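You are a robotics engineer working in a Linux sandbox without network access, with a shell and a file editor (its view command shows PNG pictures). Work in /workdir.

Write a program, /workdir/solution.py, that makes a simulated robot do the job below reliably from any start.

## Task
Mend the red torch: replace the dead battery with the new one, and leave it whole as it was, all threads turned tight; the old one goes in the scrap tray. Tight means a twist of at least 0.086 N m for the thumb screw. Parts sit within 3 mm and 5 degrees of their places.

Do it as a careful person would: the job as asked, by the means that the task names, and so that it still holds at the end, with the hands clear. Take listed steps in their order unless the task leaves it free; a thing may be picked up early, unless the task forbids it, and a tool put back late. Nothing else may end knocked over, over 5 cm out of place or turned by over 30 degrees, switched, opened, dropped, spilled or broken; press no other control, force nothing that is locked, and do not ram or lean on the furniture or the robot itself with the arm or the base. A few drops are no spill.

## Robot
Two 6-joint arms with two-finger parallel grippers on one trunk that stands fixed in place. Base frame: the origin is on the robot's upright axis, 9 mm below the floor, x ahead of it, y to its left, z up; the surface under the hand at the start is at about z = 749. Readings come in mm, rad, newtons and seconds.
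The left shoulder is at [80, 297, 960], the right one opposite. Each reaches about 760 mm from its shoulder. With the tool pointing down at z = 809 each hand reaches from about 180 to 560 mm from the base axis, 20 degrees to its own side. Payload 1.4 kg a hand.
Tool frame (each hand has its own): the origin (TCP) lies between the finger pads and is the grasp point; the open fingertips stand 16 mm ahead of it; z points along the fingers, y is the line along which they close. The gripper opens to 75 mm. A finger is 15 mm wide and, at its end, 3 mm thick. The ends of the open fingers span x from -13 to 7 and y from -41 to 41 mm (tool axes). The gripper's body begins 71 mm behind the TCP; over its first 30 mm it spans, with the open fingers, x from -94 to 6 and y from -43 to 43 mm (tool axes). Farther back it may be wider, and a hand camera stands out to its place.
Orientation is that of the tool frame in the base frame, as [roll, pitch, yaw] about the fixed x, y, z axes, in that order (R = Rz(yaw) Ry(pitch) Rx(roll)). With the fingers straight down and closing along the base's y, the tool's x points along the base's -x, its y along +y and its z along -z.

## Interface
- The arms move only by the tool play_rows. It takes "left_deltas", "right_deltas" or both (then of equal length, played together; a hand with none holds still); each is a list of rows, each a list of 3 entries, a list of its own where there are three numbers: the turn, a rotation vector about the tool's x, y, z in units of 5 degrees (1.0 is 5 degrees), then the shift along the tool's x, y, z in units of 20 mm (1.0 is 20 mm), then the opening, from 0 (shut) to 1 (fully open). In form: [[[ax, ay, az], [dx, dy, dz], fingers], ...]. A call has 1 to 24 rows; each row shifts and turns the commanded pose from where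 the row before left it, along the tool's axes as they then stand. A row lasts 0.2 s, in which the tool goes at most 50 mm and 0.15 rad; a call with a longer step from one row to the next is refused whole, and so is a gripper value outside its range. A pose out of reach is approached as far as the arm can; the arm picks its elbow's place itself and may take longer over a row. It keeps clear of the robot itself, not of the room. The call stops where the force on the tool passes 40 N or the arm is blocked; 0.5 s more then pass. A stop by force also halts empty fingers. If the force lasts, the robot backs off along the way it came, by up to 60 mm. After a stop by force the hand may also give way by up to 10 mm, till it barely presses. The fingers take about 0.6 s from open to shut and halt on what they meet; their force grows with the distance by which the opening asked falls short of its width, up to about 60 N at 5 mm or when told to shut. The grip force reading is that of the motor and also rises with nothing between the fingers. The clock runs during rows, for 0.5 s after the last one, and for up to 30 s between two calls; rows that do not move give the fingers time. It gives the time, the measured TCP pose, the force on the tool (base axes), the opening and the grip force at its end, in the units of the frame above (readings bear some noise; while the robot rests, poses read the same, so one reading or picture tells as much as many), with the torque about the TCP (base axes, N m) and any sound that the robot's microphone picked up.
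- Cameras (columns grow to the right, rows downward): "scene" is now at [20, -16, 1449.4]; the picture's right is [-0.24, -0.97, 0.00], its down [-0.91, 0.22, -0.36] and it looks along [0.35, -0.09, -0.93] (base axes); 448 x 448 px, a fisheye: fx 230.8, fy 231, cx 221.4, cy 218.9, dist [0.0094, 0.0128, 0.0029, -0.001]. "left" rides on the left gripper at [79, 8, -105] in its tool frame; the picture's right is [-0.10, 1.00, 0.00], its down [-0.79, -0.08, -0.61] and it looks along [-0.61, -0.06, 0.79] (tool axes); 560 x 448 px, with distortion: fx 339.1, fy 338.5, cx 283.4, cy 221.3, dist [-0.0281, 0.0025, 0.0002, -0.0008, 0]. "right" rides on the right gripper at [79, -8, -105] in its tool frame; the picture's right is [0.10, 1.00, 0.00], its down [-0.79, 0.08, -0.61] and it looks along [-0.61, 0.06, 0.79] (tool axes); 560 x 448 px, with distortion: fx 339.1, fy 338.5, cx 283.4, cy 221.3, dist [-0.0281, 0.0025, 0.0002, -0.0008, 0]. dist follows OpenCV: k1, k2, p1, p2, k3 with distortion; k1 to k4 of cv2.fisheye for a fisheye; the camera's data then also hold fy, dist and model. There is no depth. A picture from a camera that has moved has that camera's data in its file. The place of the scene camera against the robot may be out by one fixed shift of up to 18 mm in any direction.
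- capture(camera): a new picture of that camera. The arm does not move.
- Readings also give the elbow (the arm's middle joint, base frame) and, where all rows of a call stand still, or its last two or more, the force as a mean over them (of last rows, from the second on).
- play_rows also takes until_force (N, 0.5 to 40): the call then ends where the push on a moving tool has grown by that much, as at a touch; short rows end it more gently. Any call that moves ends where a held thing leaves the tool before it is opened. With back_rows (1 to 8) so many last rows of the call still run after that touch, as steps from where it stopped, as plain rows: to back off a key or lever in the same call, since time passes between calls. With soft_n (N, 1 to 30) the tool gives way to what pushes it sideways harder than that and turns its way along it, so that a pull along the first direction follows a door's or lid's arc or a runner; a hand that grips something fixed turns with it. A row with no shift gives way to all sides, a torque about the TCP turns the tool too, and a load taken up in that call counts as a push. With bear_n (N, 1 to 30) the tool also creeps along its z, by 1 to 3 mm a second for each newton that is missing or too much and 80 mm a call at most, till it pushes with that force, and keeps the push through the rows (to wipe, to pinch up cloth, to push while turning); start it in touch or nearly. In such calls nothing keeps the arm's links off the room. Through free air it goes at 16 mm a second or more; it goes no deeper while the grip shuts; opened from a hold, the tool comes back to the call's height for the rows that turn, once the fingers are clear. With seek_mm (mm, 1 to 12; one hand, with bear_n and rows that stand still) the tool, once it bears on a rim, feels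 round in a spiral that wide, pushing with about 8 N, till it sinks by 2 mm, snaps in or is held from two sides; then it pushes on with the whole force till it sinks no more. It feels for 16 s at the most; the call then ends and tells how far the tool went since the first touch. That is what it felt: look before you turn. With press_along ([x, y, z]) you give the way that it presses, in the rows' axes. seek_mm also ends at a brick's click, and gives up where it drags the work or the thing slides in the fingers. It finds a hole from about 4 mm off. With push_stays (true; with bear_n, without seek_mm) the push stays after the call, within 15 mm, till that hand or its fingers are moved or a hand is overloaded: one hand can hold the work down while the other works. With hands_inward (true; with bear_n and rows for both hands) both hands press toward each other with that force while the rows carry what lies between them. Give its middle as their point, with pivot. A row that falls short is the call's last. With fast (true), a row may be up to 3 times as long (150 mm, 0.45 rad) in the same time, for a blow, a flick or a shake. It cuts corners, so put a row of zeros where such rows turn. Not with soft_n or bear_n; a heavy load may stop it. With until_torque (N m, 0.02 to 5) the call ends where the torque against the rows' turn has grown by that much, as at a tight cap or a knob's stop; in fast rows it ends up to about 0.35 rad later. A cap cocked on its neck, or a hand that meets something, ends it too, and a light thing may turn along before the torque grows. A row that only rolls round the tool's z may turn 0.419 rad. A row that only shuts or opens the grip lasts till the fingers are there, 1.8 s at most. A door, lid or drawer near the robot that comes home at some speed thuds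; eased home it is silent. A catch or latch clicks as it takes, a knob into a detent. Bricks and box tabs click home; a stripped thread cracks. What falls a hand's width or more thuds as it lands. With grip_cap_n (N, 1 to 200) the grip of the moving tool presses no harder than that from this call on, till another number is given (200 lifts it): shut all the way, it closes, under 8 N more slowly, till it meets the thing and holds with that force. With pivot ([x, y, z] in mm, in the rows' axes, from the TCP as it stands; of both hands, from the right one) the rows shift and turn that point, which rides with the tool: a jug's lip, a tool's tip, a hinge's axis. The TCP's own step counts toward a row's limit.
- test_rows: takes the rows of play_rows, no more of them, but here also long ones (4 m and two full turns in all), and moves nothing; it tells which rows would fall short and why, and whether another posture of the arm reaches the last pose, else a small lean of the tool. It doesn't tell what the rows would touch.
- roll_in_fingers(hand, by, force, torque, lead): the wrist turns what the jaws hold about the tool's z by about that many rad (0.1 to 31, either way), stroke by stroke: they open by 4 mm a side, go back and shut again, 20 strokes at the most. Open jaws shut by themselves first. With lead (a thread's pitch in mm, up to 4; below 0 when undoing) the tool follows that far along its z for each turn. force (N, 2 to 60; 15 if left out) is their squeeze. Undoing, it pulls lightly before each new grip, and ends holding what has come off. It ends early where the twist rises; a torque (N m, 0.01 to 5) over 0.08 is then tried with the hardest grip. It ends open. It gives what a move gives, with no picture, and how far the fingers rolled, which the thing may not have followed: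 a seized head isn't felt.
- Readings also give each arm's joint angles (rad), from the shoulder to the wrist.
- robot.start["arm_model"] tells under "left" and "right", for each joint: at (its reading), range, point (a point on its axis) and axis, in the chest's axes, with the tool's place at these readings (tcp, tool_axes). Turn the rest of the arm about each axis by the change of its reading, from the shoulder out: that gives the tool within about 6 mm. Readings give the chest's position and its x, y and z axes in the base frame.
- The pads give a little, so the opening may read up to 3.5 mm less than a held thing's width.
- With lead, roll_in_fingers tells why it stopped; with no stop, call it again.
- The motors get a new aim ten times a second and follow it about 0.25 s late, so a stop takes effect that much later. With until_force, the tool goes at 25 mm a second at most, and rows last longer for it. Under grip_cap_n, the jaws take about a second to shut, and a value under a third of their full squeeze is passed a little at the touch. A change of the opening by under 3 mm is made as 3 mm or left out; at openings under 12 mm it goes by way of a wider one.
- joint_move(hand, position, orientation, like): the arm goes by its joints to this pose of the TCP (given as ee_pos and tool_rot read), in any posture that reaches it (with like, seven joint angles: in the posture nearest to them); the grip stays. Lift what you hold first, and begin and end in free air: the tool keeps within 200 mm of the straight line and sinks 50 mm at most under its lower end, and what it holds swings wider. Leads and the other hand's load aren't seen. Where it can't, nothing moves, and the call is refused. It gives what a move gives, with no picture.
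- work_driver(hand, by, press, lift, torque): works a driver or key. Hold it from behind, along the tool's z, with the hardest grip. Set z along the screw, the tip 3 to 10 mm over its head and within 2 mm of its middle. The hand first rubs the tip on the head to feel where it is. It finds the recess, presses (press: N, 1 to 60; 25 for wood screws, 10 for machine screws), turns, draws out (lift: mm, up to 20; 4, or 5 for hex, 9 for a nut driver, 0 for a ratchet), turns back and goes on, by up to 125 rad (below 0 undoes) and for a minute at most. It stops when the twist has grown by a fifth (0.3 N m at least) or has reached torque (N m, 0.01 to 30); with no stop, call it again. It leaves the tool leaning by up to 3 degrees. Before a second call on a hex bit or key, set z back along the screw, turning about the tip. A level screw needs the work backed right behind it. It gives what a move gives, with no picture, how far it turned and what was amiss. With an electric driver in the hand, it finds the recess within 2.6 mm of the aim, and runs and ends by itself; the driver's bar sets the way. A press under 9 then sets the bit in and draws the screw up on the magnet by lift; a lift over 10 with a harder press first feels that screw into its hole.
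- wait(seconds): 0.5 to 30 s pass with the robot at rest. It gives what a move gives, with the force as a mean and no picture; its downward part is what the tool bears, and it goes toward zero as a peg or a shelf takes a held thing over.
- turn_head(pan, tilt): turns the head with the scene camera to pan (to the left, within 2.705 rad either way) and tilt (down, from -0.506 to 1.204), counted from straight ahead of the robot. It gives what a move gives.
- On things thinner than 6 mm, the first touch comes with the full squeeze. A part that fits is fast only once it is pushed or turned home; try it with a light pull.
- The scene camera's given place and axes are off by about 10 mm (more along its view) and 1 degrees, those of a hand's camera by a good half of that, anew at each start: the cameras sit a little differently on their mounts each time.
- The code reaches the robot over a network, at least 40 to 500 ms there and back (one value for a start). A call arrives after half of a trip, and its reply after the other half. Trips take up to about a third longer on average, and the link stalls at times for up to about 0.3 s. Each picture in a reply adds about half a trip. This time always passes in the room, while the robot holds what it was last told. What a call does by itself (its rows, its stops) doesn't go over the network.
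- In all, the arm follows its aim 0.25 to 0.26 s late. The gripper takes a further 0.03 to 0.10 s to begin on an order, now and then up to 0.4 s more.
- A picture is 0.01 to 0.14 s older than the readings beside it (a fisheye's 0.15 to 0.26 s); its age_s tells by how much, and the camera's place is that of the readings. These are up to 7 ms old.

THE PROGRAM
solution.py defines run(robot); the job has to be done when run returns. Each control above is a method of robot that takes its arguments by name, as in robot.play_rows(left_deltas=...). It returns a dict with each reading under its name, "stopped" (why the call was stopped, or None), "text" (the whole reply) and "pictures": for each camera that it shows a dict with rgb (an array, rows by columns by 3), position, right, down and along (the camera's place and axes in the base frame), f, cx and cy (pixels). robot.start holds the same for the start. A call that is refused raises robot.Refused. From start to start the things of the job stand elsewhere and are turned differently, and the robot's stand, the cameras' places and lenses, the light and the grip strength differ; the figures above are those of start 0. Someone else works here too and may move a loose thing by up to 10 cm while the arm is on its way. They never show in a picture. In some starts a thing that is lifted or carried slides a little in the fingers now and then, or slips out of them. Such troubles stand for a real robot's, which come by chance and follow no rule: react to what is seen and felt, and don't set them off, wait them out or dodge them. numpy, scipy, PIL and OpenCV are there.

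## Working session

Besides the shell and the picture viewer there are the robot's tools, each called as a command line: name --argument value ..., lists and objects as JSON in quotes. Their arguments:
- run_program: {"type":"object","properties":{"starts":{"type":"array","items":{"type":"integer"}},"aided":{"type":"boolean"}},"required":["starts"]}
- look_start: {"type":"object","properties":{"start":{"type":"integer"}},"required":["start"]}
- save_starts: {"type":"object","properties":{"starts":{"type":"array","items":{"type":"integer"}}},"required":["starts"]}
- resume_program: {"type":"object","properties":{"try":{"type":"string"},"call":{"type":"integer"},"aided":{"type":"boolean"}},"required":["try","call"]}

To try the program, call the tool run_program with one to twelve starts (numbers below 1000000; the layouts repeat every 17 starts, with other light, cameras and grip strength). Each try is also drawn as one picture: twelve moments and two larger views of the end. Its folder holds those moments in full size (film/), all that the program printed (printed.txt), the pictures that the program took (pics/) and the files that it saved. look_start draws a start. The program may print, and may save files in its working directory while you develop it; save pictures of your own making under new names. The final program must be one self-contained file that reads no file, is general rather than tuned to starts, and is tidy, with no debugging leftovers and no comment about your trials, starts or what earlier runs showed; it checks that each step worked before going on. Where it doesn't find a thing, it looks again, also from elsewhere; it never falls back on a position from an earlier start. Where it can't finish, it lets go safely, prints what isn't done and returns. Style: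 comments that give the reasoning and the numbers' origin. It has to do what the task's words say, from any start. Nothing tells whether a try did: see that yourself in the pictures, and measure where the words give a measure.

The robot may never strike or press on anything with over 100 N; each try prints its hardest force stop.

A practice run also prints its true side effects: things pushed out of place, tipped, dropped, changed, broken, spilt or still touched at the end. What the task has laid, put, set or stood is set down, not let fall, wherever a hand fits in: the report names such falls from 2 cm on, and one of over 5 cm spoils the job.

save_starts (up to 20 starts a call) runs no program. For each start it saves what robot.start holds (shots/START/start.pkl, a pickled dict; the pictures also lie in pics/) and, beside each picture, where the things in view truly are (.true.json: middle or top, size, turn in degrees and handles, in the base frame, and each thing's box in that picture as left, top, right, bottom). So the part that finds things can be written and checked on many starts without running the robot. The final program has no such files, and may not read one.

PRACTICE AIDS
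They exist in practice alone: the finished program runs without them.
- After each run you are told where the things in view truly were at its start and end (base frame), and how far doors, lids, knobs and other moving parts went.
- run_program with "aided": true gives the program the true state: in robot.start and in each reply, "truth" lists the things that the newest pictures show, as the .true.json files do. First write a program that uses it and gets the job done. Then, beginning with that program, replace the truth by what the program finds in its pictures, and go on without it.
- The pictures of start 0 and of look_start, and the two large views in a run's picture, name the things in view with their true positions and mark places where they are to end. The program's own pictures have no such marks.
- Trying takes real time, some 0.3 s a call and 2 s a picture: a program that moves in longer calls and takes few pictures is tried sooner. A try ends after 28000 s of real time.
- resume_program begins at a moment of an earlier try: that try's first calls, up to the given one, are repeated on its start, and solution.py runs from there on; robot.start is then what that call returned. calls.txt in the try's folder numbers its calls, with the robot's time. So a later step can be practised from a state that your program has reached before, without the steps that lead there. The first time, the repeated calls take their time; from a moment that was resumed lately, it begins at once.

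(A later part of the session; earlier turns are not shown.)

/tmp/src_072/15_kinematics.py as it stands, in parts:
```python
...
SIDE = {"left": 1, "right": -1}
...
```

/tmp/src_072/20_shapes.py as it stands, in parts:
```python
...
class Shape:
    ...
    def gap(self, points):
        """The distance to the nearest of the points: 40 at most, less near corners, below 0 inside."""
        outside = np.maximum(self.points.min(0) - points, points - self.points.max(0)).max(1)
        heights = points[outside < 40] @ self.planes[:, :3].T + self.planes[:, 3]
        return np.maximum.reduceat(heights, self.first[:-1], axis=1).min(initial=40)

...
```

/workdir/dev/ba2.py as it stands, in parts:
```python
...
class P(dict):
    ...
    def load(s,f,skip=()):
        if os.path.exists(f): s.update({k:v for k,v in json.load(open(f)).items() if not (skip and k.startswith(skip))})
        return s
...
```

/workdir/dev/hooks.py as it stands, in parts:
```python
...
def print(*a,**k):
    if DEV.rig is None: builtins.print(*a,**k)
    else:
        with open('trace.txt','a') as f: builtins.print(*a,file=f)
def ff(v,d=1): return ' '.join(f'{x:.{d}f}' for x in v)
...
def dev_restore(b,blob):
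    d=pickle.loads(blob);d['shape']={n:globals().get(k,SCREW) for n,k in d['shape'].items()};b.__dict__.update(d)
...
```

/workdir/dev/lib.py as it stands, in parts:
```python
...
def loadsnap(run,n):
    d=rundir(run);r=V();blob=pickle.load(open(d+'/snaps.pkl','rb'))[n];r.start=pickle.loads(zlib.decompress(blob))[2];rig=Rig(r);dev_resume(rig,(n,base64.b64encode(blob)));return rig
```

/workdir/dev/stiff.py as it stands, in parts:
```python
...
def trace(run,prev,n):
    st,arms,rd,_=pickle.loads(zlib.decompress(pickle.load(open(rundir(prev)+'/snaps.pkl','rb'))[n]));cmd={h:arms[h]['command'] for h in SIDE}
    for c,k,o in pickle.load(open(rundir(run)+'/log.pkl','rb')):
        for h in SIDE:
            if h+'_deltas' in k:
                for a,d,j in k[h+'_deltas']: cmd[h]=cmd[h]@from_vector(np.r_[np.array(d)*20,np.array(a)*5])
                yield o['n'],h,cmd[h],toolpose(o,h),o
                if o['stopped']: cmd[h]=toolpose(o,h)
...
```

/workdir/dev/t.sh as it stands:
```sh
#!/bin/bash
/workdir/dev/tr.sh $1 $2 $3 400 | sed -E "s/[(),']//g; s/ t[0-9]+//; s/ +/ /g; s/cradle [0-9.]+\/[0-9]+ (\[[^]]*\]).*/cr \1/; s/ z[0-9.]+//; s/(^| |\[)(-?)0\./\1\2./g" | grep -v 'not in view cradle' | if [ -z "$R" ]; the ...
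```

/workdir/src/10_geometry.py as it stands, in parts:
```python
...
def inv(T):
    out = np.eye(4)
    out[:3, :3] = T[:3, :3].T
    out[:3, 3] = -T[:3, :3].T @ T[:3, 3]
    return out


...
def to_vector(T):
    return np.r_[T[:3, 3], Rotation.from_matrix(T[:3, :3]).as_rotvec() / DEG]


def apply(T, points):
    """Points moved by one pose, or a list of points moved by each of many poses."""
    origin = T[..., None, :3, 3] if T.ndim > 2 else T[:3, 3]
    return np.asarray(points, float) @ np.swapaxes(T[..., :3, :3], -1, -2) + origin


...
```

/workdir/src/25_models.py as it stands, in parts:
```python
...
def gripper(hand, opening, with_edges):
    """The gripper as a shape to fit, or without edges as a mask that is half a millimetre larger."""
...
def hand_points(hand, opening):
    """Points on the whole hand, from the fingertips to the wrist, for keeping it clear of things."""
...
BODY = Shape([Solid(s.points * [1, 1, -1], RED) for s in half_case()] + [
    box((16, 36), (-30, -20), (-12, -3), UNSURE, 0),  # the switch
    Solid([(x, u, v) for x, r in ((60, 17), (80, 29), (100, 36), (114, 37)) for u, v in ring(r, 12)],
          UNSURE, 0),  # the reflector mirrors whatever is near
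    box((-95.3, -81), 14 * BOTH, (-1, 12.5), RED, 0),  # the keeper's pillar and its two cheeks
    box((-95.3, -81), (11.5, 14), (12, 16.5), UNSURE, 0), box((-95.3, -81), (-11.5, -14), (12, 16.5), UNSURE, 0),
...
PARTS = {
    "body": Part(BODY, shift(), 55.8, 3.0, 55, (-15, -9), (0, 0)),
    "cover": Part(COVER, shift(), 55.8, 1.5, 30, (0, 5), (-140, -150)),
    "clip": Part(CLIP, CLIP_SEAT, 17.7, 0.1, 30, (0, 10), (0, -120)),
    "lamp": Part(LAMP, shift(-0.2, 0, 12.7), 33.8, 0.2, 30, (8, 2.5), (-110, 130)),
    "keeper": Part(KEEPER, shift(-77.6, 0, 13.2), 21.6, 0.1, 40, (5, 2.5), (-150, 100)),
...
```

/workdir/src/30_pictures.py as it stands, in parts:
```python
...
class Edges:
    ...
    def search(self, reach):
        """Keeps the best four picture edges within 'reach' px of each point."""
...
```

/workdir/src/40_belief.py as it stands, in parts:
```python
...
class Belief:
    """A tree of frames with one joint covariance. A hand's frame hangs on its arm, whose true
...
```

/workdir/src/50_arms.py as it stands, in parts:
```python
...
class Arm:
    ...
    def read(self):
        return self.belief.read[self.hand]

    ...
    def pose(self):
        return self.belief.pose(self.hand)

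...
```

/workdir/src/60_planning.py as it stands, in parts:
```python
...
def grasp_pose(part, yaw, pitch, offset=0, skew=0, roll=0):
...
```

View /workdir/runs/079_start415/film.png

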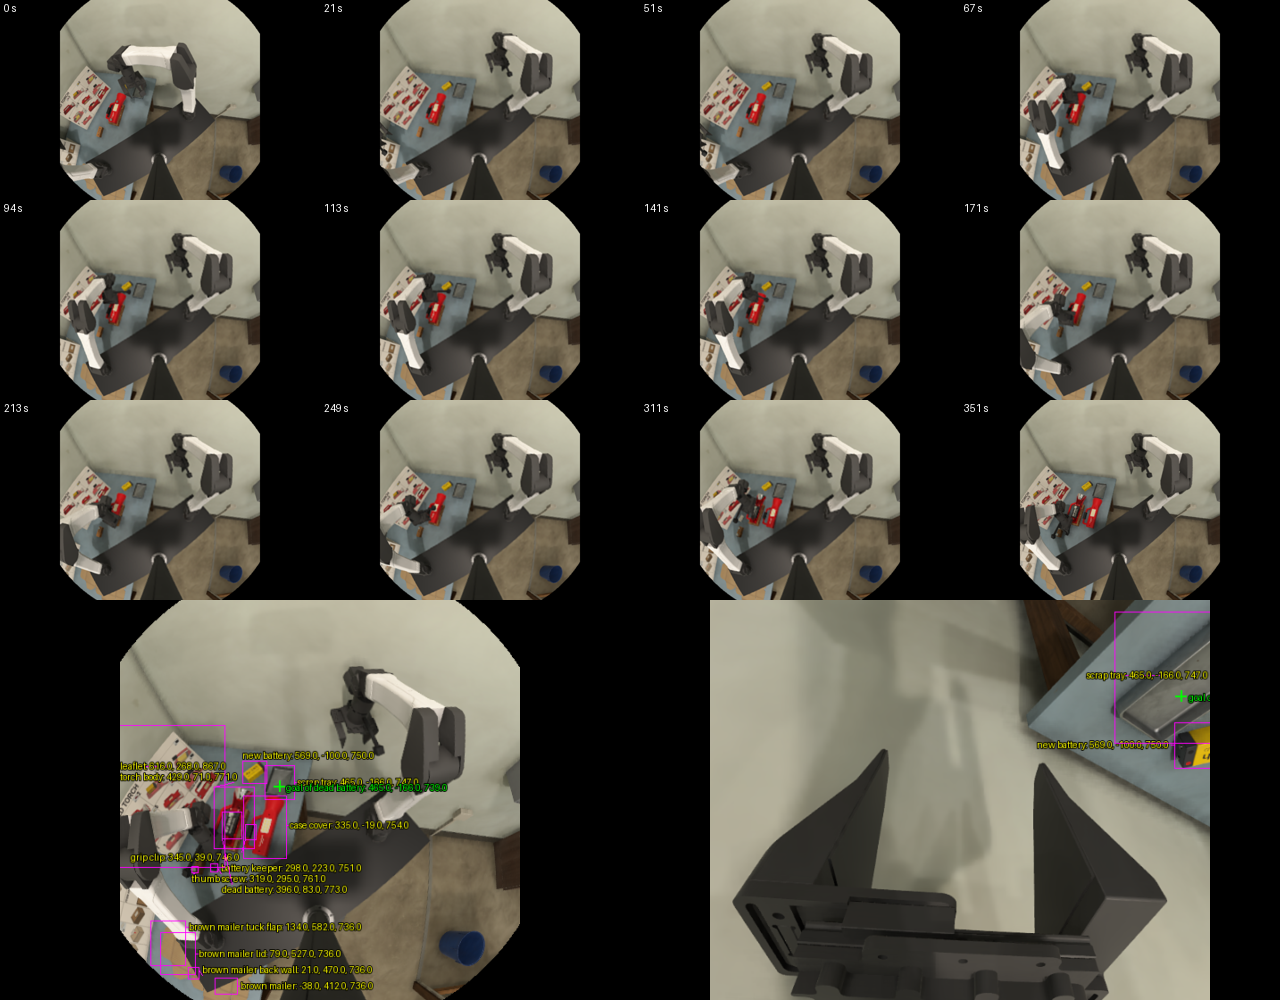

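```bash
cd /workdir && grep -n "def hand_points" -B22 -A32 src/25_models.py; cat dev/lib.py; ls runs/079_start415/pics | tail -5
```

```text
20-    kink = [(5.8, 0.33, -9.4), (-33.2, 0.9, -16.1), (-33.2, 5.9, -16.1), (6.87, 7.03, -12.4)]
21-    tip = [(x, y + t, z) for x, y, z in ((5.8, 0, 16), (-4.95, 0, 16), (-15.3, -0.2, 4)) for t in (0, 2.78)]
22-    back = [(6.7, 22.73, -50.1), (4.7, 24.43, -60.7)] if with_rack else [(6.8, 24.62, -54.3), (6.9, 24.54, -62.4)]
23-    out = [Solid(tip + kink, DARK), Solid(kink + back + [(5.8, 1, -61), (-75, 3.5, -63), (-75, 23.5, -63)], DARK)]
24-    if with_rack:
25-        out += [box((1.57, 7.95), (-33, 22), (-64.82, -72), DARK), box((-20, 9), (-36.5, 26), (-66, -80), UNSURE, 0)]
26-    return out
27-
28-
29-@functools.lru_cache(maxsize=None)
30-def gripper(hand, opening, with_edges):
31-    """The gripper as a shape to fit, or without edges as a mask that is half a millimetre larger."""
32-    solids = [box((-94, 0.18), 42.6 * BOTH, (-71.03, -110), DARK)]
33-    for s in (1, -1):
34-        solids += [Solid((f.points + [0, opening / 2 + 0.41, 0]) * [1, s, 1], f.colour, f.outline)
35-                   for f in finger(s == SIDE[hand])]
36-    if not with_edges:
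37-        solids = [Solid(f.points + 0.5 * np.sign(f.points - f.points.mean(0)), UNSURE, 0) for f in solids]
38-    return Shape(solids)
39-
40-
41-@functools.lru_cache(maxsize=None)
42:def hand_points(hand, opening):
43-    """Points on the whole hand, from the fingertips to the wrist, for keeping it clear of things."""
44-    points = []
45-    for z in (16, 10, 4, -4, -12, -22, -34, -44, -52, -65):
46-        back = np.interp(z, (-52, -35, -16, 16), (-94, -55, -33, -5))
47-        thickness = np.interp(z, (-50, -12, 4), (24, 7, 3))
48-        points += [(x, s * (opening / 2 + y), z) for x in np.linspace(back, 6, int(2 - back / 25))
49-                   for y in (0, thickness) for s in BOTH]
50-    points += itertools.product(np.linspace(-94, 6, 5), np.linspace(-43, 43, 4), (-71, -95))
51-    points += [(u - 44, v, z) for u, v in ring(30, 8) for z in (-130, -165, -200)]
52-    points += [(x, 0, -120) for x in (5, 30, 55)]  # the camera's rod, then its housing
53-    return np.vstack([points, apply(camera_mount(hand), box(11 * BOTH, 11 * BOTH, (-30, -4), DARK).points)])
54-
55-
56-# Middle and radius of balls round wrist, camera, gripper and fingers. They keep ahead of the
57-# robot's chest (base frame) and short of the wall at the bench's end (cradle's frame). The last
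58-# number is how much more each needs beside the beam that carries the shoulders.
59-HAND_BALLS = np.array([(*WRIST, 62, 0), (85, 0, -125, 36, 18), (-50, 0, -80, 58, 25), (0, 0, -10, 50, 25)])
60-CHEST_X, BEAM_TOP, WALL_X = 148, 920, 352
61-
62-# The torch's frame lies in the plane where its two halves meet, on its axis and half way along
63-# it: x toward the lens, y toward the handle, z up.
64-SPLIT = 39.9  # the height of that plane over the table
65-
66-
67-def arch(x, half_width, height, corner):
68-    """A cross section of half the case."""
69-    a = np.linspace(0, np.pi / 2, 7)
70-    return [(x, s * (half_width - corner + corner * np.cos(t)), height - corner + corner * np.sin(t))
71-            for s in BOTH for t in a] + [(x, s * half_width, 0) for s in BOTH]
72-
73-
74-def half_case():
"""development: the program's own code, and the pictures of a run with the belief at that time"""
import sys,glob,json,pickle,zlib,cv2,numpy as np
for f in sorted(glob.glob('/workdir/src/*.py')): exec(compile(open(f).read(),f,'exec'))
exec(open('/workdir/dev/hooks.py').read());DEV.draw=False;DEV.out='/tmp'
def rundir(run):
    r,_,s=run.partition('_');return sorted(glob.glob(f'/workdir/runs/{r}_start{s or "*"}'))[0]
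class V: pass
def views(run,ns=None):
    out=[];d0=rundir(run);L=[(k,o) for n,k,o in pickle.load(open(d0+'/log.pkl','rb')) if n=='capture']
    files={}
    if not os.path.exists(d0+'/keys.pkl'):
        for f in glob.glob(d0+'/pics/*.png'): files[cv2.imread(f)[200,200:208,::-1].tobytes()]=f
        try: pickle.dump(files,open(d0+'/keys.pkl','wb'))
        except Exception: pass
    else: files=pickle.load(open(d0+'/keys.pkl','rb'))
    for k,o in L:
        if ns is None or o['n'] in ns:
            v=V();v.h=k['camera'];d=dict(o['pictures'][v.h]);d['rgb']=cv2.imread(files[d['key']])[...,::-1]
            v.pic=Picture(d,v.h);v.raw=d['rgb'];v.i=o['n'];v.run=run;v.truth=o.get('truth')
            v.b=Belief();dev_restore(v.b,zlib.decompress(o['belief']));out.append(v)
    return out
def truth(s):
    T={}
    for c in ('scene','left','right'):
        for t in json.load(open(f'/workdir/shots/{s}/pics/000_{c}.true.json'))['things']:
            if 'centre' in t: T[t['name']]=t
    return T
def torchframe(s):
    t=truth(s)['case cover'];return shift(*t['centre'][:2],t['foot_top_z'][0])@turn('z',t['yaw'])@shift(0,-14.5,-40)
BAT=[(267,1,-66),(221,39,-113),(196,71,39),(97,123,-6),(213,32,98),(248,114,179),(163,147,-16),(222,-7,-36),(-1,133,39),(248,20,131),(232,173,-61),(173,90,110),(218,79,148),(220,128,46),(254,42,-172),(223,-13,-17),(144,142,159)]
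def fake(s):
    r=V();r.start=pickle.load(open(f'/workdir/shots/{s}/start.pkl','rb'));rig=Rig(r);b=rig.belief;T=torchframe(s);s0=[k for k in (s,s%17,170+s%17,204+s%17) if 'scrap tray' in truth(k)][0];t=truth(s0)['scrap tray'];T0=torchframe(s0)
    add(b,'cradle',CRADLE,T,LYING,None);add(b,'body',BODY,shift(0,0,SPLIT),LYING)
    for n in ('cover','lamp','keeper','dead battery'): add(b,n,PARTS[n].shape,PARTS[n].seat,LYING,'body')
    add(b,'clip',CLIP,CLIP_SEAT,LYING,'cover')
    for n in SCREWS: add(b,n,SCREW,SCREWS[n],LYING,'cover')
    add(b,'block',BLOCK,shift(-209.5,95,0),LYING)
    add(b,'tray',TRAY,inv(T0)@shift(*t['centre'][:2],T0[2,3])@turn('z',t['yaw']),LYING)
    add(b,'new battery',BATTERY,shift(*BAT[s%17][:2])@turn('z',BAT[s%17][2]),LYING)
    x,y,_=np.moveaxis(rig.bench.grid,-1,0);rig.bench.votes=pickle.load(open('/workdir/dev/votes.pkl','rb'))[s%17];rig.bench.find_leaflets()
    for n in ('tray','new battery'): m=norm(rig.bench.grid-b.pose(n)[:3,3])<norm(b.shape[n].points).max()+25;rig.bench.votes[m]=np.maximum(rig.bench.votes[m],0)
    return rig
def loadsnap(run,n):
    d=rundir(run);r=V();blob=pickle.load(open(d+'/snaps.pkl','rb'))[n];r.start=pickle.loads(zlib.decompress(blob))[2];rig=Rig(r);dev_resume(rig,(n,base64.b64encode(blob)));return rig
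272_left.png
277_left.json
277_left.png
280_left.json
280_left.png
```

```bash
cd /workdir && sed -n 1,20p src/25_models.py; sed -n 66,157p src/25_models.py; grep -n "def gap" -B3 -A14 src/20_shapes.py
cat > /tmp/q.py <<'E'
exec(open('/workdir/dev/lib.py').read())
for n in (224,231,238,245):
    rig=loadsnap('079_415',n);b=rig.belief;a=rig.left
    H=hand_points('left',21);X=apply(inv(b.pose('body'))@a.pose,H)
    g=np.array([BODY.gap(x[None]) for x in X]);k=g.argmin()
    builtins.print(n,ff(to_vector(a.pose)),'gap',g[k],H[k],ff(X[k]))
    P=np.vstack([s.points for s in gripper('left',21,True).solids]);S=gripper('left',21,True).skin;X=apply(inv(b.pose('body'))@a.pose,S)
    g=np.array([BODY.gap(x[None]) for x in X]);k=g.argmin();builtins.print('   skin',g[k],ff(S[k]),ff(X[k]))
E
python3 /tmp/q.py
```

```text
# ---------------------------------------------------------------------------------------------
# The gripper and the things of the job. Dimensions were measured from many-view pictures.
# ---------------------------------------------------------------------------------------------

BOTH = np.array([-1.0, 1.0])


def camera_mount(hand):
    """The stated place of a hand camera in its tool frame."""
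    s = SIDE[hand]
    right, along = unit(np.array([-0.0978 * s, 0.9952, 0])), unit(np.array([-0.6091, -0.0598 * s, 0.7908]))
    T = shift(79.26, 7.03, -103.7) if hand == "left" else shift(79.62, -7.62, -104.95)
    T[:3, :3] = Rotation.from_matrix(np.c_[right, np.cross(along, right), along]).as_matrix()
    return T


def finger(with_rack):
    """One finger, its pad at y = 0 and its back toward +y. One of the two carries a rack on
    the camera's side."""
    kink = [(5.8, 0.33, -9.4), (-33.2, 0.9, -16.1), (-33.2, 5.9, -16.1), (6.87, 7.03, -12.4)]

def arch(x, half_width, height, corner):
    """A cross section of half the case."""
    a = np.linspace(0, np.pi / 2, 7)
    return [(x, s * (half_width - corner + corner * np.cos(t)), height - corner + corner * np.sin(t))
            for s in BOTH for t in a] + [(x, s * half_width, 0) for s in BOTH]


def half_case():
    arches = [arch(-114, 27.9, 27.7, 11.7), arch(49.6, 27.9, 27.7, 11.7), arch(66.4, 31.1, 31.1, 31.1),
              arch(98.5, 38.6, 38.6, 38.6), arch(113.5, 38.8, 38.8, 38.8)]
    handle = ([(-100.5, 24), (-88.2, 24), (-86.1, 56), (-88.1, 67.6), (-98.5, 62.5)],
              [(-88.1, 56), (18.2, 56), (18.2, 67.6), (-88.1, 67.6)],
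              [(33.3, 24), (48.7, 24), (24.3, 64.5), (18.2, 67.6), (13.8, 56)])
    return ([Solid(a + b, RED) for a, b in zip(arches, arches[1:])]
            + [prism(outline, (1.5, 9.2), RED) for outline in handle])


def battery_shape(colour, *extra):
    return Shape([box((-45.6, 33), 21.8 * BOTH, (0, 28.5), colour, 1, 1), box((33, 45.6), 21.8 * BOTH, (0, 28.5), DARK),
                  *extra])


COVER_TOP, BLOCK_TOP = 27.7, 29.5
PEG = 8.5  # the height of the pegs that carry the lamp and the keeper
SCREWS = {"front screw": shift(40, 0, -4.7), "rear screw": shift(-102, 0, -4.7)}  # their tips when tight
SOCKETS = {"front screw": shift(25, 0, 3), "rear screw": shift(-25, 0, 3)}  # and when they stand in the block
COVER = Shape(half_case() + [box((-32.3, 24.3), 15.2 * BOTH, (26.7, 27.8), PALE)]  # the window
              + [hole(*T[:2, 3], 2.5, COVER_TOP) for T in SCREWS.values()]
              + [box(-36 + s * np.array([26.5, 29]), (56, 68), (0, 13), RED, 0) for s in BOTH])
BODY = Shape([Solid(s.points * [1, 1, -1], RED) for s in half_case()] + [
    box((16, 36), (-30, -20), (-12, -3), UNSURE, 0),  # the switch
    Solid([(x, u, v) for x, r in ((60, 17), (80, 29), (100, 36), (114, 37)) for u, v in ring(r, 12)],
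          UNSURE, 0),  # the reflector mirrors whatever is near
    box((-95.3, -81), 14 * BOTH, (-1, 12.5), RED, 0),  # the keeper's pillar and its two cheeks
    box((-95.3, -81), (11.5, 14), (12, 16.5), UNSURE, 0), box((-95.3, -81), (-11.5, -14), (12, 16.5), UNSURE, 0),
    box((14.3, 26.9), 21.2 * BOTH, (-1, 12.4), RED, 1, 1),  # the bulkhead with its white + and -
    box((17.1, 24.3), (16.3, 18.4), (12, 12.6), PALE), box((19.6, 21.7), (13.8, 21), (12, 12.6), PALE),
    box((17.3, 23.9), (-16.3, -13), (12, 12.6), PALE)])
CRADLE = Shape([box((-125.9, 44), 40.7 * BOTH, (0, 15.9), WOOD, 1, 1),
                box((-125.9, -114.4), 29.5 * BOTH, (15.9, 28.9), WOOD, 1, 1)]
               + [box(xs, (29.5 * s, 40.7 * s), (15.9, 28.9), WOOD, 1, 1)
                  for s in BOTH for xs in ((-125.9, -83.8), (5.9, 44))])
BLOCK = Shape([box(40 * BOTH, 15 * BOTH, (0, BLOCK_TOP), WOOD, 1, 1)]
              + [hole(*T[:2, 3], 2.8, BLOCK_TOP) for T in SOCKETS.values()])
SCREW = Shape([post(0, 0, 8.85, (44.9, 45), METAL), post(0, 0, 8.85, (36, 44.9), MIRROR, 0.7),
               post(0, 0, 2, (0, 36), MIRROR, 0.7, corners=12)])
CLIP = Shape([box(25.85 * BOTH, 8.85 * BOTH, (0, 21), DARK, 1, 0.5)])
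LAMP = Shape([box(26.5 * BOTH, 17 * BOTH, (0, 8.2), PALE, 1, 1)] + [hole(20.5, 10 * s, 2.13, 8.2) for s in BOTH])
KEEPER = Shape([box(18.1 * BOTH, 11 * BOTH, (0, 9.2), DARK, 1, 0.5),
                post(-11.3, 0, 2.8, (8, 9.3), UNSURE, 0, corners=12)])  # the hole for its peg
BATTERY = battery_shape(YELLOW)
TERMINAL = np.array([40, 12, 28.5])  # the red dot on its top
DEAD_BATTERY = battery_shape(DARK, box((26, 47), (0, 23), (24, 31), UNSURE, 0))  # a crust on one terminal
TRAY = Shape([prism([(u + 59 * np.sign(u), v + 36.5 * np.sign(v)) for u, v in ring(7, 16)], (0, 24.6), METAL, 1, 1)])
# An A3 sheet that leans back on a prop, from the middle of its foot line, with some to spare.
LEAFLET = Shape([Solid([(x, y, z) for x in 225 * BOTH for y, z in ((-8, 0), (130, 275), (200, 0))], PALE)])


def placed(shape, T):
    return [Solid(apply(T, s.points), s.colour, s.outline, s.creases) for s in shape.solids]


CLIP_SEAT, CLIP_TOP = shift(-36, 62, -8), (-36, 62, 13)
WHOLE_TORCH = Shape(CRADLE.solids + [solid for shape, T in ((BODY, shift()), (COVER, shift()), (CLIP, CLIP_SEAT),
                                                           *((SCREW, T) for T in SCREWS.values()))
                                     for solid in placed(shape, shift(0, 0, SPLIT) @ T)])


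class Part(NamedTuple):
    """A part's frame lies in the middle of its foot. The jaws close along its y."""
    shape: Shape
    seat: np.ndarray  # its place in the torch's frame
    width: float
    weight: float  # N
    squeeze: float  # N, enough to draw it from a tight seat
    grip: tuple  # x and z of the fingertips, chosen so that they clear the torch at the seat
    parking: tuple  # about where it waits on the bench
    offsets: tuple = (0,)  # how far short of 'grip' a stretched arm may take it


BATTERY_SEAT = shift(-34.2, 0, -17.1)
PARTS = {
    "body": Part(BODY, shift(), 55.8, 3.0, 55, (-15, -9), (0, 0)),
    "cover": Part(COVER, shift(), 55.8, 1.5, 30, (0, 5), (-140, -150)),
    "clip": Part(CLIP, CLIP_SEAT, 17.7, 0.1, 30, (0, 10), (0, -120)),
    "lamp": Part(LAMP, shift(-0.2, 0, 12.7), 33.8, 0.2, 30, (8, 2.5), (-110, 130)),
    "keeper": Part(KEEPER, shift(-77.6, 0, 13.2), 21.6, 0.1, 40, (5, 2.5), (-150, 100)),
    "dead battery": Part(DEAD_BATTERY, BATTERY_SEAT, 43.6, 2.8, 50, (0, 19), (30, -140), (0, 12, 24, 33)),
    "new battery": Part(BATTERY, BATTERY_SEAT, 43.6, 2.8, 50, (0, 19), (30, -140), (0, 12, 24, 33)),
    **{name: Part(SCREW, T, 17, 0.1, 25, (0, 37), (-195, 0)) for name, T in SCREWS.items()},
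}
69-        skin = np.vstack([np.linspace(a, b, int(norm(a - b) / 10) + 2) for a, b in ends])
70-        self.skin = skin[np.unique(np.floor(skin / 7), axis=0, return_index=True)[1]]
71-
72:    def gap(self, points):
73-        """The distance to the nearest of the points: 40 at most, less near corners, below 0 inside."""
74-        outside = np.maximum(self.points.min(0) - points, points - self.points.max(0)).max(1)
75-        heights = points[outside < 40] @ self.planes[:, :3].T + self.planes[:, 3]
76-        return np.maximum.reduceat(heights, self.first[:-1], axis=1).min(initial=40)
77-
78-    def cast(self, origin, rays):
79-        """Distance, colour and face normal where each unit ray first meets the shape."""
80-        distance = np.full(len(rays), np.inf)
81-        colour = np.full(len(rays), ANY)
82-        normal = np.zeros((len(rays), 3))
83-        to_middle = self.middle - origin
84-        near = norm(to_middle) ** 2 - (rays @ to_middle.T) ** 2 < self.radius ** 2
85-        for k in np.flatnonzero(near.any(0)):
86-            which = np.flatnonzero(near[:, k])
224 -189.3 28.0 30.7 -0.3 -165.2 2.1 gap 3.398023069356036 [-94.  -10.5 -52. ] -85.7 17.4 17.5
   skin 16.519817939851634 -75.0 -14.4 -63.0 -101.3 13.8 33.0
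231 -193.5 29.3 27.3 0.4 -165.4 0.6 gap 1.7224723899545857 [-94.  -34.5 -52. ] -89.8 -5.1 14.2
   skin 13.102910773601717 -75.0 -14.4 -63.0 -105.5 14.9 29.6
238 -192.0 29.0 24.6 -0.1 -166.9 0.7 gap 1.748681748956269 [-94.  -34.5 -52. ] -89.2 -6.0 14.2
   skin 12.678556609792903 -75.0 -14.4 -63.0 -105.2 14.1 29.2
245 -191.7 28.7 23.2 -0.0 -167.7 2.0 gap 2.213728751218646 [-94.  -34.5 -52. ] -89.3 -5.6 14.7
   skin 12.627900138518616 -75.0 -14.4 -63.0 -105.6 14.7 29.1
```

View /workdir/runs/079_start415/pics/280_left.png

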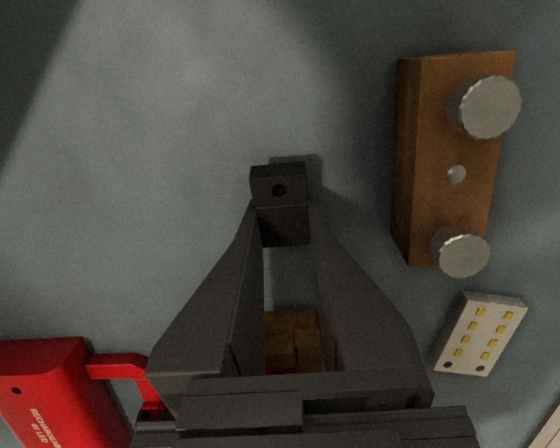

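```bash
cd /workdir && grep -n "^class Bench" -A62 src/55_seeing.py | cut -d- -f2- ; grep -n "set_down\|lower(" src/*.py; grep -n "def unseat_keeper" -A24 src/85_opening.py | cut -d- -f2-; grep -n "def put_aside" -A28 src/85_opening.py | cut -d- -f2-
```

```text
9:class Bench:
    """Which points round the cradle have been seen to be bare bench, and where leaflets stand on it."""

    def __init__(self):
        self.grid = np.stack(np.meshgrid(np.arange(-440, 301, 10.0), np.arange(-300, 401, 10.0), [0.0]), -1)[:, :, 0]
        self.votes = np.zeros(self.grid.shape[:2])
        self.leaflets = []
        self.kept = []  # outlines that are kept free for setting the batteries down on their way

    def note(self, belief, picture):
        view = belief.pose(picture.camera)
        X = apply(inv(view), self.grid)
        pixels = picture.project(X)
        seen = picture.shows(pixels) & (X[..., 2] > 20)
        seen[seen] = np.isinf(cast(belief.scene(view), unit(X[seen]))[0])
        # Most of what lies near the cradle is bench. Shadows change its brightness but not its hue.
        near = seen & (norm(self.grid) < 220)
        if near.sum() > 100:
            colour = np.log(picture.sample(pixels) + 5)
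            colour -= np.median(colour[near], axis=0)
            alike = (np.ptp(colour, axis=-1) < 0.14) & (np.abs(colour.mean(-1)) < 0.7)
            self.votes += seen * np.where(alike, 1, -1)

    def cells(self, points):
        cell = np.clip(np.rint((points - self.grid[0, 0])[..., :2] / 10) + 1, 0, np.array(self.votes.shape[::-1]) + 1)
        return cell[..., 1].astype(int), cell[..., 0].astype(int)

    def find_leaflets(self):
        """A leaflet shows as a long straight edge behind the torch, with bare bench before it and
        beside its corners. The bench has room for two."""
        poses = np.array([shift(x, y) @ turn("z", yaw) for x in range(-620, 261, 10) for y in range(90, 330, 6)
                          for yaw in range(-24, 25, 3)])
        marks = np.array(list(itertools.product(range(-245, 246, 10), range(-25, 46, 10), [0])))
        signs = np.where((np.abs(marks[:, 0]) < 210) & (marks[:, 1] > 0), -1, 1)
        votes = np.pad(np.clip(self.votes, -2, 2) / 2, 1)
        scores = np.concatenate([votes[self.cells(apply(some, marks))] @ signs for some in np.array_split(poses, 50)])
        self.leaflets = []
        while scores.max() > 60 and len(self.leaflets) < 2:  # a corner alone scores about 80, a whole edge 300
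            self.leaflets.append(poses[scores.argmax()])
            scores[np.abs(poses - self.leaflets[-1])[:, 0, 3] < 420] = 0

    def from_leaflets(self, points):
        """A lower bound on each point's distance from the nearest leaflet."""
        gaps = np.full(points.shape[:-1], np.inf)
        for T in self.leaflets:
            gaps = np.minimum(gaps, (apply(inv(T), points) @ LEAFLET.planes[:, :3].T + LEAFLET.planes[:, 3]).max(-1))
        return gaps

    def clearance(self, points, taken):
        """The distance from each point to the nearest that is taken or isn't known to be bare."""
        bare = np.pad(np.uint8(self.votes > 0), 1)
        bare[self.cells(taken)] = 0
        return 10 * cv2.distanceTransform(bare, cv2.DIST_L2, 5)[self.cells(points)]

    def headroom(self, points):
        """How high to pass over each point: higher where something lies that has no model."""
        return np.where(np.pad(self.votes, 1)[self.cells(points)] < -1, 42, 18)


def add(belief, name, shape, T, sigma, parent="cradle"):
    belief.put(name, T, sigma, parent)
    belief.shape[name] = shape

src/70_handling.py:112:def lower(arm, goal, onto=None):
src/70_handling.py:131:def set_down(arm, goal, onto=None):
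src/70_handling.py:133:    lower(arm, goal, onto)
src/70_handling.py:146:        set_down(move.arm, move.goal)
src/85_opening.py:126:    set_down(move.arm, move.goal)
src/85_opening.py:144:        set_down(move.arm, move.goal, "tray")
src/88_recovery.py:26:        set_down(arm, places[cost.argmin()])
src/88_recovery.py:35:        set_down(move.arm, move.goal)
34:def unseat_keeper(move, name):
    """The keeper's peg holds more than the torch weighs, so it is rocked off like a tooth while
    the fingertips press on the battery."""
    arm, belief = move.arm, move.arm.belief
    T = raised(belief.pose(name) @ move.grasp, -2.5)
    arm.grip(27)
    arm.press(T, -8 * UP)
    take_hold(move, name, 60)
    pivot = belief.pose("body") @ PARTS[name].seat
    arm.rig.sounds.clear()
    for angle in (5, 9, -6, 14, -9):
        arm.press(pivot @ turn("y", -angle) @ inv(pivot) @ T, -8 * UP)
        if arm.rig.heard("pop"):
            break
    arm.press(T, 0 * UP)
    draw(arm, 25)


class Helper:
    """A hand that presses the torch into its cradle with shut fingertips while the other hand
    works on a part. It takes one of the spots (in the torch's frame, the best first)."""

    def __init__(self, worker, name, spots, force):
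        self.arm = arm = worker.rig.other(worker)
        self.push = -force * UP
115:def put_aside(rig, name, unseat):
    """Moves a part from the torch to the bench, clear of the places where the batteries will change hands."""
    belief = rig.belief
    if lies_flat(belief.pose(name)):
        return
    rig.bench.kept = []
    for battery, goals, care in (("dead battery", tray_places(belief), 1),
                                 ("new battery", [belief.pose("body") @ BATTERY_SEAT], 8)):
        with contextlib.suppress(Trouble):
            rig.bench.kept += [apply(move.goal, BATTERY.skin) for move in plan(rig, battery, goals, care, [name])]
    move = fetch(rig, name, unseat=unseat)
    set_down(move.arm, move.goal)


def tray_places(belief):
    return [belief.pose("tray") @ shift(0, 0, 4) @ turn("z", yaw) for yaw in (0, 180)]


def in_tray(belief, name):
    X = belief.skin(name, "tray")
    return (np.abs(X).max(0) < (68, 46, 52)).all() and X[:, 2].min() < 8


def scrap(rig, name):
    belief = rig.belief
    for _ in range(3):
        if in_tray(belief, name):
            return
        move = fetch(rig, name, tray_places(belief), unseat=unseat_battery)
```

```bash
cd /workdir && dev/t.sh 079_409 383 406 150; grep -a "off seat\|hover\|down\|rubbed\|true" runs/079_start409/trace.txt | tail -32 | cut -c1-170; sed -n 33,52p src/87_closing.py
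```

```text
383 L10 tip[-20.5 -151.1 74.0] push[-.0 .1 .1] o74.8 g0 
 fit 384l .69 cr [.9 -1.1 -.0 -.1 -.1 -.1]
 fit 384l .97 cover .97/318 [.2 .1 .5 .0 .1 -.0]
385 L2 tip[-21.5 -149.6 46.1] push[.1 -.0 .0] o74.8 g0 
 fit 386l .74 cr [-.7 .1 .1 -.1 -.0 .1]
 fit 386l .98 cover .98/280 [-.2 .3 -.0 -.0 -.0 -.1]
387 L4 tip[-20.2 -150.7 5.6] push[.1 -.0 .1] o74.8 g0 
388 L2 cap=30 tip[-21.0 -150.2 3.9] push[.1 -.1 1.0] o55.8 g26 
389 L2 tip[-21.1 -149.3 29.3] push[-.2 -.1 .4] o55.8 g26 
390 L10 tip[6.8 .1 80.4] push[-.0 .1 -.9] o55.8 g26 
 fit 391l .93 cover .93/277 [-.6 -.0 .7 -.1 1.5 .0]
392 L2 tip[5.6 .3 60.3] push[.1 -.1 -.0] o55.8 g27 
 fit 393l .91 cover .91/301 [-.1 -.0 .1 -.0 .3 -.0]
394 L1 tip[5.5 1.1 58.6] push[.0 -.1 -.1] o55.8 g27 
395 L1 tip[5.9 .7 57.7] push[-.0 -.2 .3] o55.8 g26 
 > hover -.0 .3 15.5 .1 -.0 -.2
396 L3 tip[5.9 -.9 51.0] push[-.2 .1 -.2] o55.8 g26 
 > down 8.84
397 L2 tip[5.1 -.2 46.1] push[.1 .1 .0] o55.8 g26 
 > down 3.93
398 L2 tip[5.8 -.5 44.2] push[.1 .3 -1.6] o55.8 g26 
 > down 2.05
399 L24 tip[5.3 -.3 43.9] push[-.0 .1 -.9] o55.8 g26 
400 L1 tip[5.7 -.0 43.9] push[.2 .3 -1.5] o55.8 g26 
 > rubbed 1.73
401 L3 tip[5.3 -1.2 41.9] push[.2 .2 -3.1] o55.8 g27 
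402 L1 tip[5.6 -1.8 42.8] push[-.0 .1 -.2] o55.8 g26 
403 L2 tip[6.7 -1.7 43.1] push[.2 .3 -.6] o69.7 g0 
404 L2 tip[7.4 -2.1 85.6] push[-.0 .1 .8] o69.7 g0 
 fit 405l .88 cr [.5 -1.4 .2 -.2 -.1 -.1]
 fit 405l .93 cover .93/236 [.7 -2.3 -.2 .3 -.4 -.1]
 > off seat cover True .7 -2.2 -.1 .3 -.4 -.1
Trying to put the cover back: the cover isnt on its seat.
 > at lay_in
== SNAP 405 trouble 674 s
406 L2 tip[7.4 -.8 85.9] push[-.1 .2 .4] o74.8 g0 
   > down 8.84
   > down 3.93
   > down 2.05
   > rubbed 1.73
   > off seat cover True 0.7 -2.2 -0.1 0.3 -0.4 -0.1
   > hover 0.6 1.3 17.9 0.1 -0.2 0.1
   > down 6.14
   > down 3.49
   > down 1.11
   > off seat cover True 1.2 -1.8 -0.4 0.1 -0.4 0.7
   > hover 0.8 1.8 17.8 0.2 -0.2 0.2
   > down 7.41
   > down 5.52
   > down 3.92
   > rubbed 3.51
   > off seat cover True -3.0 -1.6 4.5 -3.0 0.0 0.2
   > hover -0.4 1.4 16.7 0.2 -0.2 0.2
   > down 6.85
   > down 4.66
   > down 3.46
   > rubbed 0.49
   > off seat cover True -0.2 -0.2 0.1 -0.0 -0.0 -0.1
   > hover 0.3 0.4 35.6 0.2 -0.0 -0.2
   > down 27.78
   > down 22.89
   > hover 0.1 -0.4 35.6 -0.1 -0.1 0.2
   > down 28.95
   > down 24.18
    true case cover 0.0 14.5 60.0 yaw 0 tilt 0 40 79
    true grip clip -36.3 62.1 43.0 yaw 1 tilt 0 32 54
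    true thumb screw 40.1 0.3 59.0 yaw -64 tilt 0 36 81
    true torch body 0.0 14.5 37.0 yaw 0 tilt 0 1 73
def lay_in(rig, name, unseat, rim, within=2.0):
    """Puts a part on its seat, where it can catch from the height 'rim' down. Returns the arm that did it."""
    fitting = bring_in(rig, name, unseat, rim)
    arm = fitting.arm
    fitting.sink(-2, within + 2)
    arm.press(fitting.tool(0), -3 * UP, 4)
    let_go(arm, "body", SEATED)
    if not sits(arm, name, within):
        raise Trouble(f"the {name} isn't on its seat")
    return arm


def over(arm, point):
    """The most upright pose that puts the fingertips on a point of the torch."""
    tip = arm.belief.pose("body") @ shift(*point)
    poses = (tip @ pointing(0, lean) @ shift(0, 0, -TIP) for lean in range(0, 45, 4))
    return max(poses, key=lambda T: min(arm.room(T), 15))


def press_home(arm, T):
```

```bash
cd /workdir && tail -22 runs/079_start415/trace.txt | cut -c1-150 | grep -a "keeper"; cat > /tmp/q.py <<'E'
exec(open('/workdir/dev/lib.py').read())
for run in sorted(glob.glob('runs/079_start*')+glob.glob('runs/073_start*')):
    out=[]
    for n,k,o in pickle.load(open(run+'/log.pkl','rb')):
        if n=='capture':
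            b=Belief();dev_restore(b,zlib.decompress(o['belief']))
            if b.parent.get('keeper') in SIDE:
                v=to_vector(b.value['keeper']@grasp_pose(PARTS['keeper'],0,0));out.append(f"{o['n']}:{v[4]:.0f}")
    builtins.print(run[-3:],' '.join(out))
E
python3 /tmp/q.py
```

```text
   fit 236l 0.78 z1.1 keeper 0.78/92 [-0.4 0.0 0.7 0.1 0.6 -0.0]
Trying to take the battery's keeper off: something is in the way under the keeper.
   fit 240l 0.64 z0.9 keeper 0.64/90 [-0.3 0.0 0.5 0.2 0.3 0.1]
   fit 243l 0.80 z0.5 keeper 0.80/90 [-0.1 0.0 0.2 0.0 0.4 0.0]
Trying to take the battery's keeper off: something is in the way under the keeper.
300 209:0 210:0 212:0 322:-0 327:-1
301 214:0 215:0 217:0 322:0 325:-1
303 230:0 231:0 233:1 350:0 355:0 391:-0 396:0 439:0 444:1 484:-0 488:0
304 268:-0 269:-0 271:0 402:0 405:0
306 205:-0 206:-0 208:0 313:-0 315:-0
308 254:-0 255:-0 258:1 382:0 384:-0
309 217:0 218:0 220:-1 307:0 309:-0
310 203:-0 204:-0 206:0 315:-0 320:-0
311 234:-0 235:-0 237:3 360:-0 363:-1
312 212:0 213:0 215:1 302:-0 305:0
313 209:-0 210:-0 212:0
316 247:4 248:4 250:4
400 217:-0 218:-0 220:-0 341:0 345:0
401 258:4 259:4 261:3 401:4 406:4
402 213:0 214:0 216:0 338:-0 341:0
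404 259:-0 260:-0 263:-1 392:0 397:-0 409:0 420:1 429:3
405 222:0 223:0 225:-1 330:-0 335:-1
407 215:-0 216:-0 218:0 313:-0 315:-0
408 218:0 219:0 221:1 341:-0 343:-0
409 222:0 223:0 225:5 331:0 336:-0
411 204:-0 205:-0 207:0 298:-0 300:-0
413 208:-0 209:-0 211:4 314:0 316:-0
415 218:-0 219:-0 222:-17 226:-15 229:-15 233:-14 236:-14 240:-13 243:-13
416 220:0 221:0 223:0 308:-0 311:-0 321:-1
```

```bash
cd /workdir && ls runs/079_start415/fit_02[12]* runs/079_start400/fit_021[78]*; python3 - <<'E'
import cv2,numpy as np
fs=['runs/079_start415/fit_0219.jpg','runs/079_start415/fit_0222.jpg','runs/079_start415/fit_0243.jpg','runs/079_start400/fit_0218.jpg']
ims=[cv2.imread(f) for f in fs];print([i.shape for i in ims])
h,w=ims[0].shape[:2];s=w/560
cv2.imwrite('/tmp/a.png',np.hstack([cv2.resize(i[int(140*s):int(280*s),int(230*s):int(330*s)],(300,420),interpolation=cv2.INTER_CUBIC) for i in ims]))
E
```

```text
runs/079_start400/fit_0217.jpg
runs/079_start400/fit_0218.jpg
runs/079_start415/fit_0218.jpg
runs/079_start415/fit_0219.jpg
runs/079_start415/fit_0222.jpg
runs/079_start415/fit_0226.jpg
runs/079_start415/fit_0229.jpg
[(896, 1120, 3), (896, 1120, 3), (896, 1120, 3), (896, 1120, 3)]
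```

View /tmp/a.png

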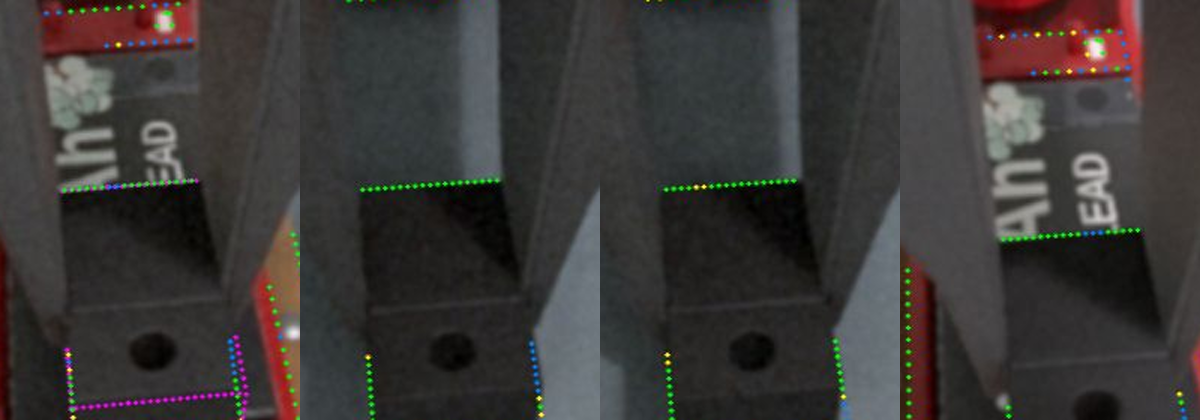

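```bash
cd /workdir && python3 - <<'E'
import cv2,numpy as np
fs=['runs/079_start415/fit_0219.jpg','runs/079_start415/fit_0222.jpg','runs/079_start415/fit_0243.jpg','runs/079_start400/fit_0218.jpg']
ims=[cv2.imread(f) for f in fs]
s=2
cv2.imwrite('/tmp/a.png',np.hstack([cv2.convertScaleAbs(cv2.resize(i[int(190*s):int(330*s),int(230*s):int(330*s)],(300,420),interpolation=cv2.INTER_CUBIC),alpha=1.8) for i in ims]))
E
sed -n '/def fit/,$p' src/40_belief.py
```

```text
    def fit(self, picture, names, enough=0.45, shapes=None, near=None):
        """Fits the named things to a picture, from the poses 'near' if given. Returns the share
        of their edges that it shows, and learns from it only if that is enough."""
        shapes = shapes or [self.shape[name] for name in names]
        poses, jacobians = zip(*(self.relative(name, picture.camera) for name in names))
        # Only the things' poses before the camera are searched. The rest of the state follows
        # by its correlation with them.
        J = np.vstack(jacobians)
        root = np.linalg.cholesky(J @ self.cov @ J.T + 1e-6 * np.eye(len(J)))

        def whitened(goals):
            rest = [to_vector(inv(self.pose(name, picture.camera)) @ T) for name, T in zip(names, goals)]
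            return np.linalg.solve(root.T @ root + 0.01 * np.eye(len(J)), root.T @ np.concatenate(rest))

        others = self.scene(self.pose(picture.camera), names)
        match = Match(picture, shapes, poses, root, others, near and whitened(near))
        share = match.share * (ramp(match.filling(), 0.3, 0.6) if len(names) == 1 and match.share else 1)
        dev_fit(self, picture, names, match, root @ match.z, share, enough)  #DEV
        if share >= enough:
            gain = np.linalg.solve(root, J @ self.cov).T
            self.cov = self.cov - gain @ (np.eye(len(J)) - np.linalg.inv(match.information)) @ gain.T
            self.cov = (self.cov + self.cov.T) / 2
            self.correct(gain @ match.z)
            # A large correction is not quite linear: a second step lands on the fitted poses.
            self.correct(gain @ whitened(match.poses))
        return share

    def refit(self, picture, name, guesses, sigma, about=np.eye(4), enough=0.5):
        """Fits a thing from several guesses at its pose in its parent's frame, and keeps the best."""
        parent, old = self.parent[name], (self.value[name], self.cov.copy())

        def share(guess, enough=np.inf):
            self.put(name, guess, spread(0.1, 0.1), parent)
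            self.loosen(name, sigma, about)
            return self.fit(picture, [name], enough)

        if share(max(guesses, key=share), enough) >= enough:
            return True
        self.value[name], self.cov = old
        return False

    def correct(self, step):
        for name, i in self.index.items():
            old = self.value[name]
            self.value[name] = old + step[i] if old.ndim == 1 else old @ from_vector(step[i])


def try_pose(picture, shape, T, doubt, others):
    """Matches a shape from a first guess T, which has the spread 'doubt'. Returns a score and the pose."""
    match = Match(picture, [shape], [T], np.diag(doubt), others)
    T = match.poses[0]
    # A few edges fit anywhere, so a shape that is mostly hidden counts for less.
    whole = len(Edges(picture, shape, T, [(shape, T)]))
    shown = picture.shows(picture.project(apply(T, shape.skin))).mean() * match.count / (whole + 1)
    return match.share * ramp(match.filling(), 0.45, 0.8) * ramp(shown, 0.1, 0.6), T


def detect(picture, view, shape, region, others, doubt, count):
    """Scores and poses before the camera of a shape that lies on a plane."""
    return [try_pose(picture, shape, view @ T, doubt, others)
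            for T in likely_places(picture, view, shape, region, others, count)]


def ranked(matches):
    return sorted(matches, key=lambda match: -match[0])
```

View /tmp/a.png

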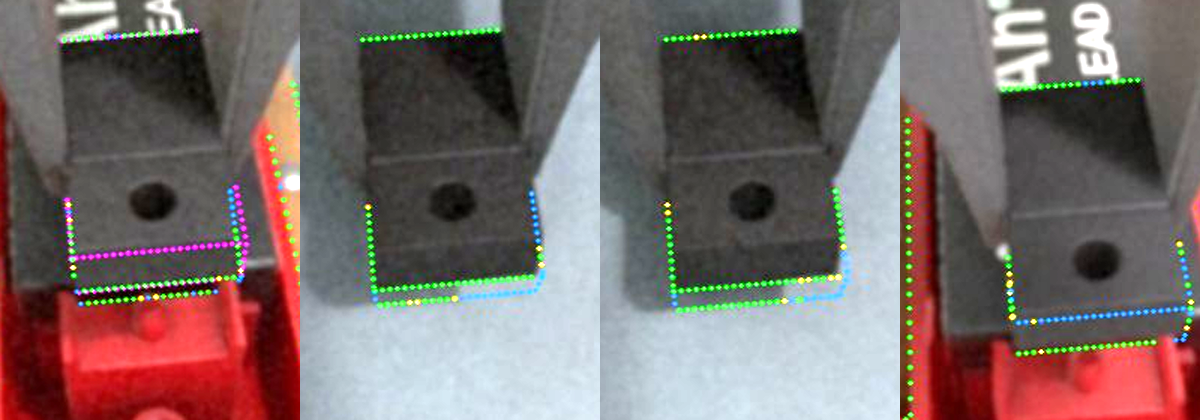

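```bash
cd /workdir && sed -n 1,33p src/85_opening.py; python3 - <<'E'
import re,glob
for f in sorted(glob.glob('runs/0[5-7]*/trace.txt')):
    L=open(f,errors='ignore').read().split('\n');o=''
    for i,l in enumerate(L):
        m=re.search(r' o([\d.]+) g(\d+)',l)
        if m: o=m[2]
        m=re.search(r'fit (\d+)\w ([\d.]+) .*NO (keeper|lamp|cover)',l)
        if m and o not in('0',''):
            print(f[5:18],m[1],m[3],m[2],'->',L[i+1].strip()[:90])
E
```

```text
# ---------------------------------------------------------------------------------------------
# Taking the torch apart
# ---------------------------------------------------------------------------------------------

def check_drawn(arm, start, height):
    """Checks that the held part is that high over its seat. If the torch has come along, it is set down again."""
    name = arm.held
    if drawn_out(arm) < height:
        arm.press(start, 0 * UP, 4)
        let_go(arm, "body", SEATED)
        arm.belief.put(name, PARTS[name].seat, SEATED, "body")
        raise Trouble(f"the {name} sticks")
    watch(arm)


def draw(arm, height):
    start = arm.intent[0]
    arm.press(raised(start, height), 0 * UP, 4)
    check_drawn(arm, start, 8)


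def unseat_cover(move, name):
    """Lifting the cover prises the clip off the body's half of the handle; it stays on the cover's."""
    take_hold(move, name)
    move.arm.belief.loosen("clip", spread(1.5, 1.5))
    draw(move.arm, 45)


def unseat_lamp(move, name):
    take_hold(move, name)
    draw(move.arm, 25)
```

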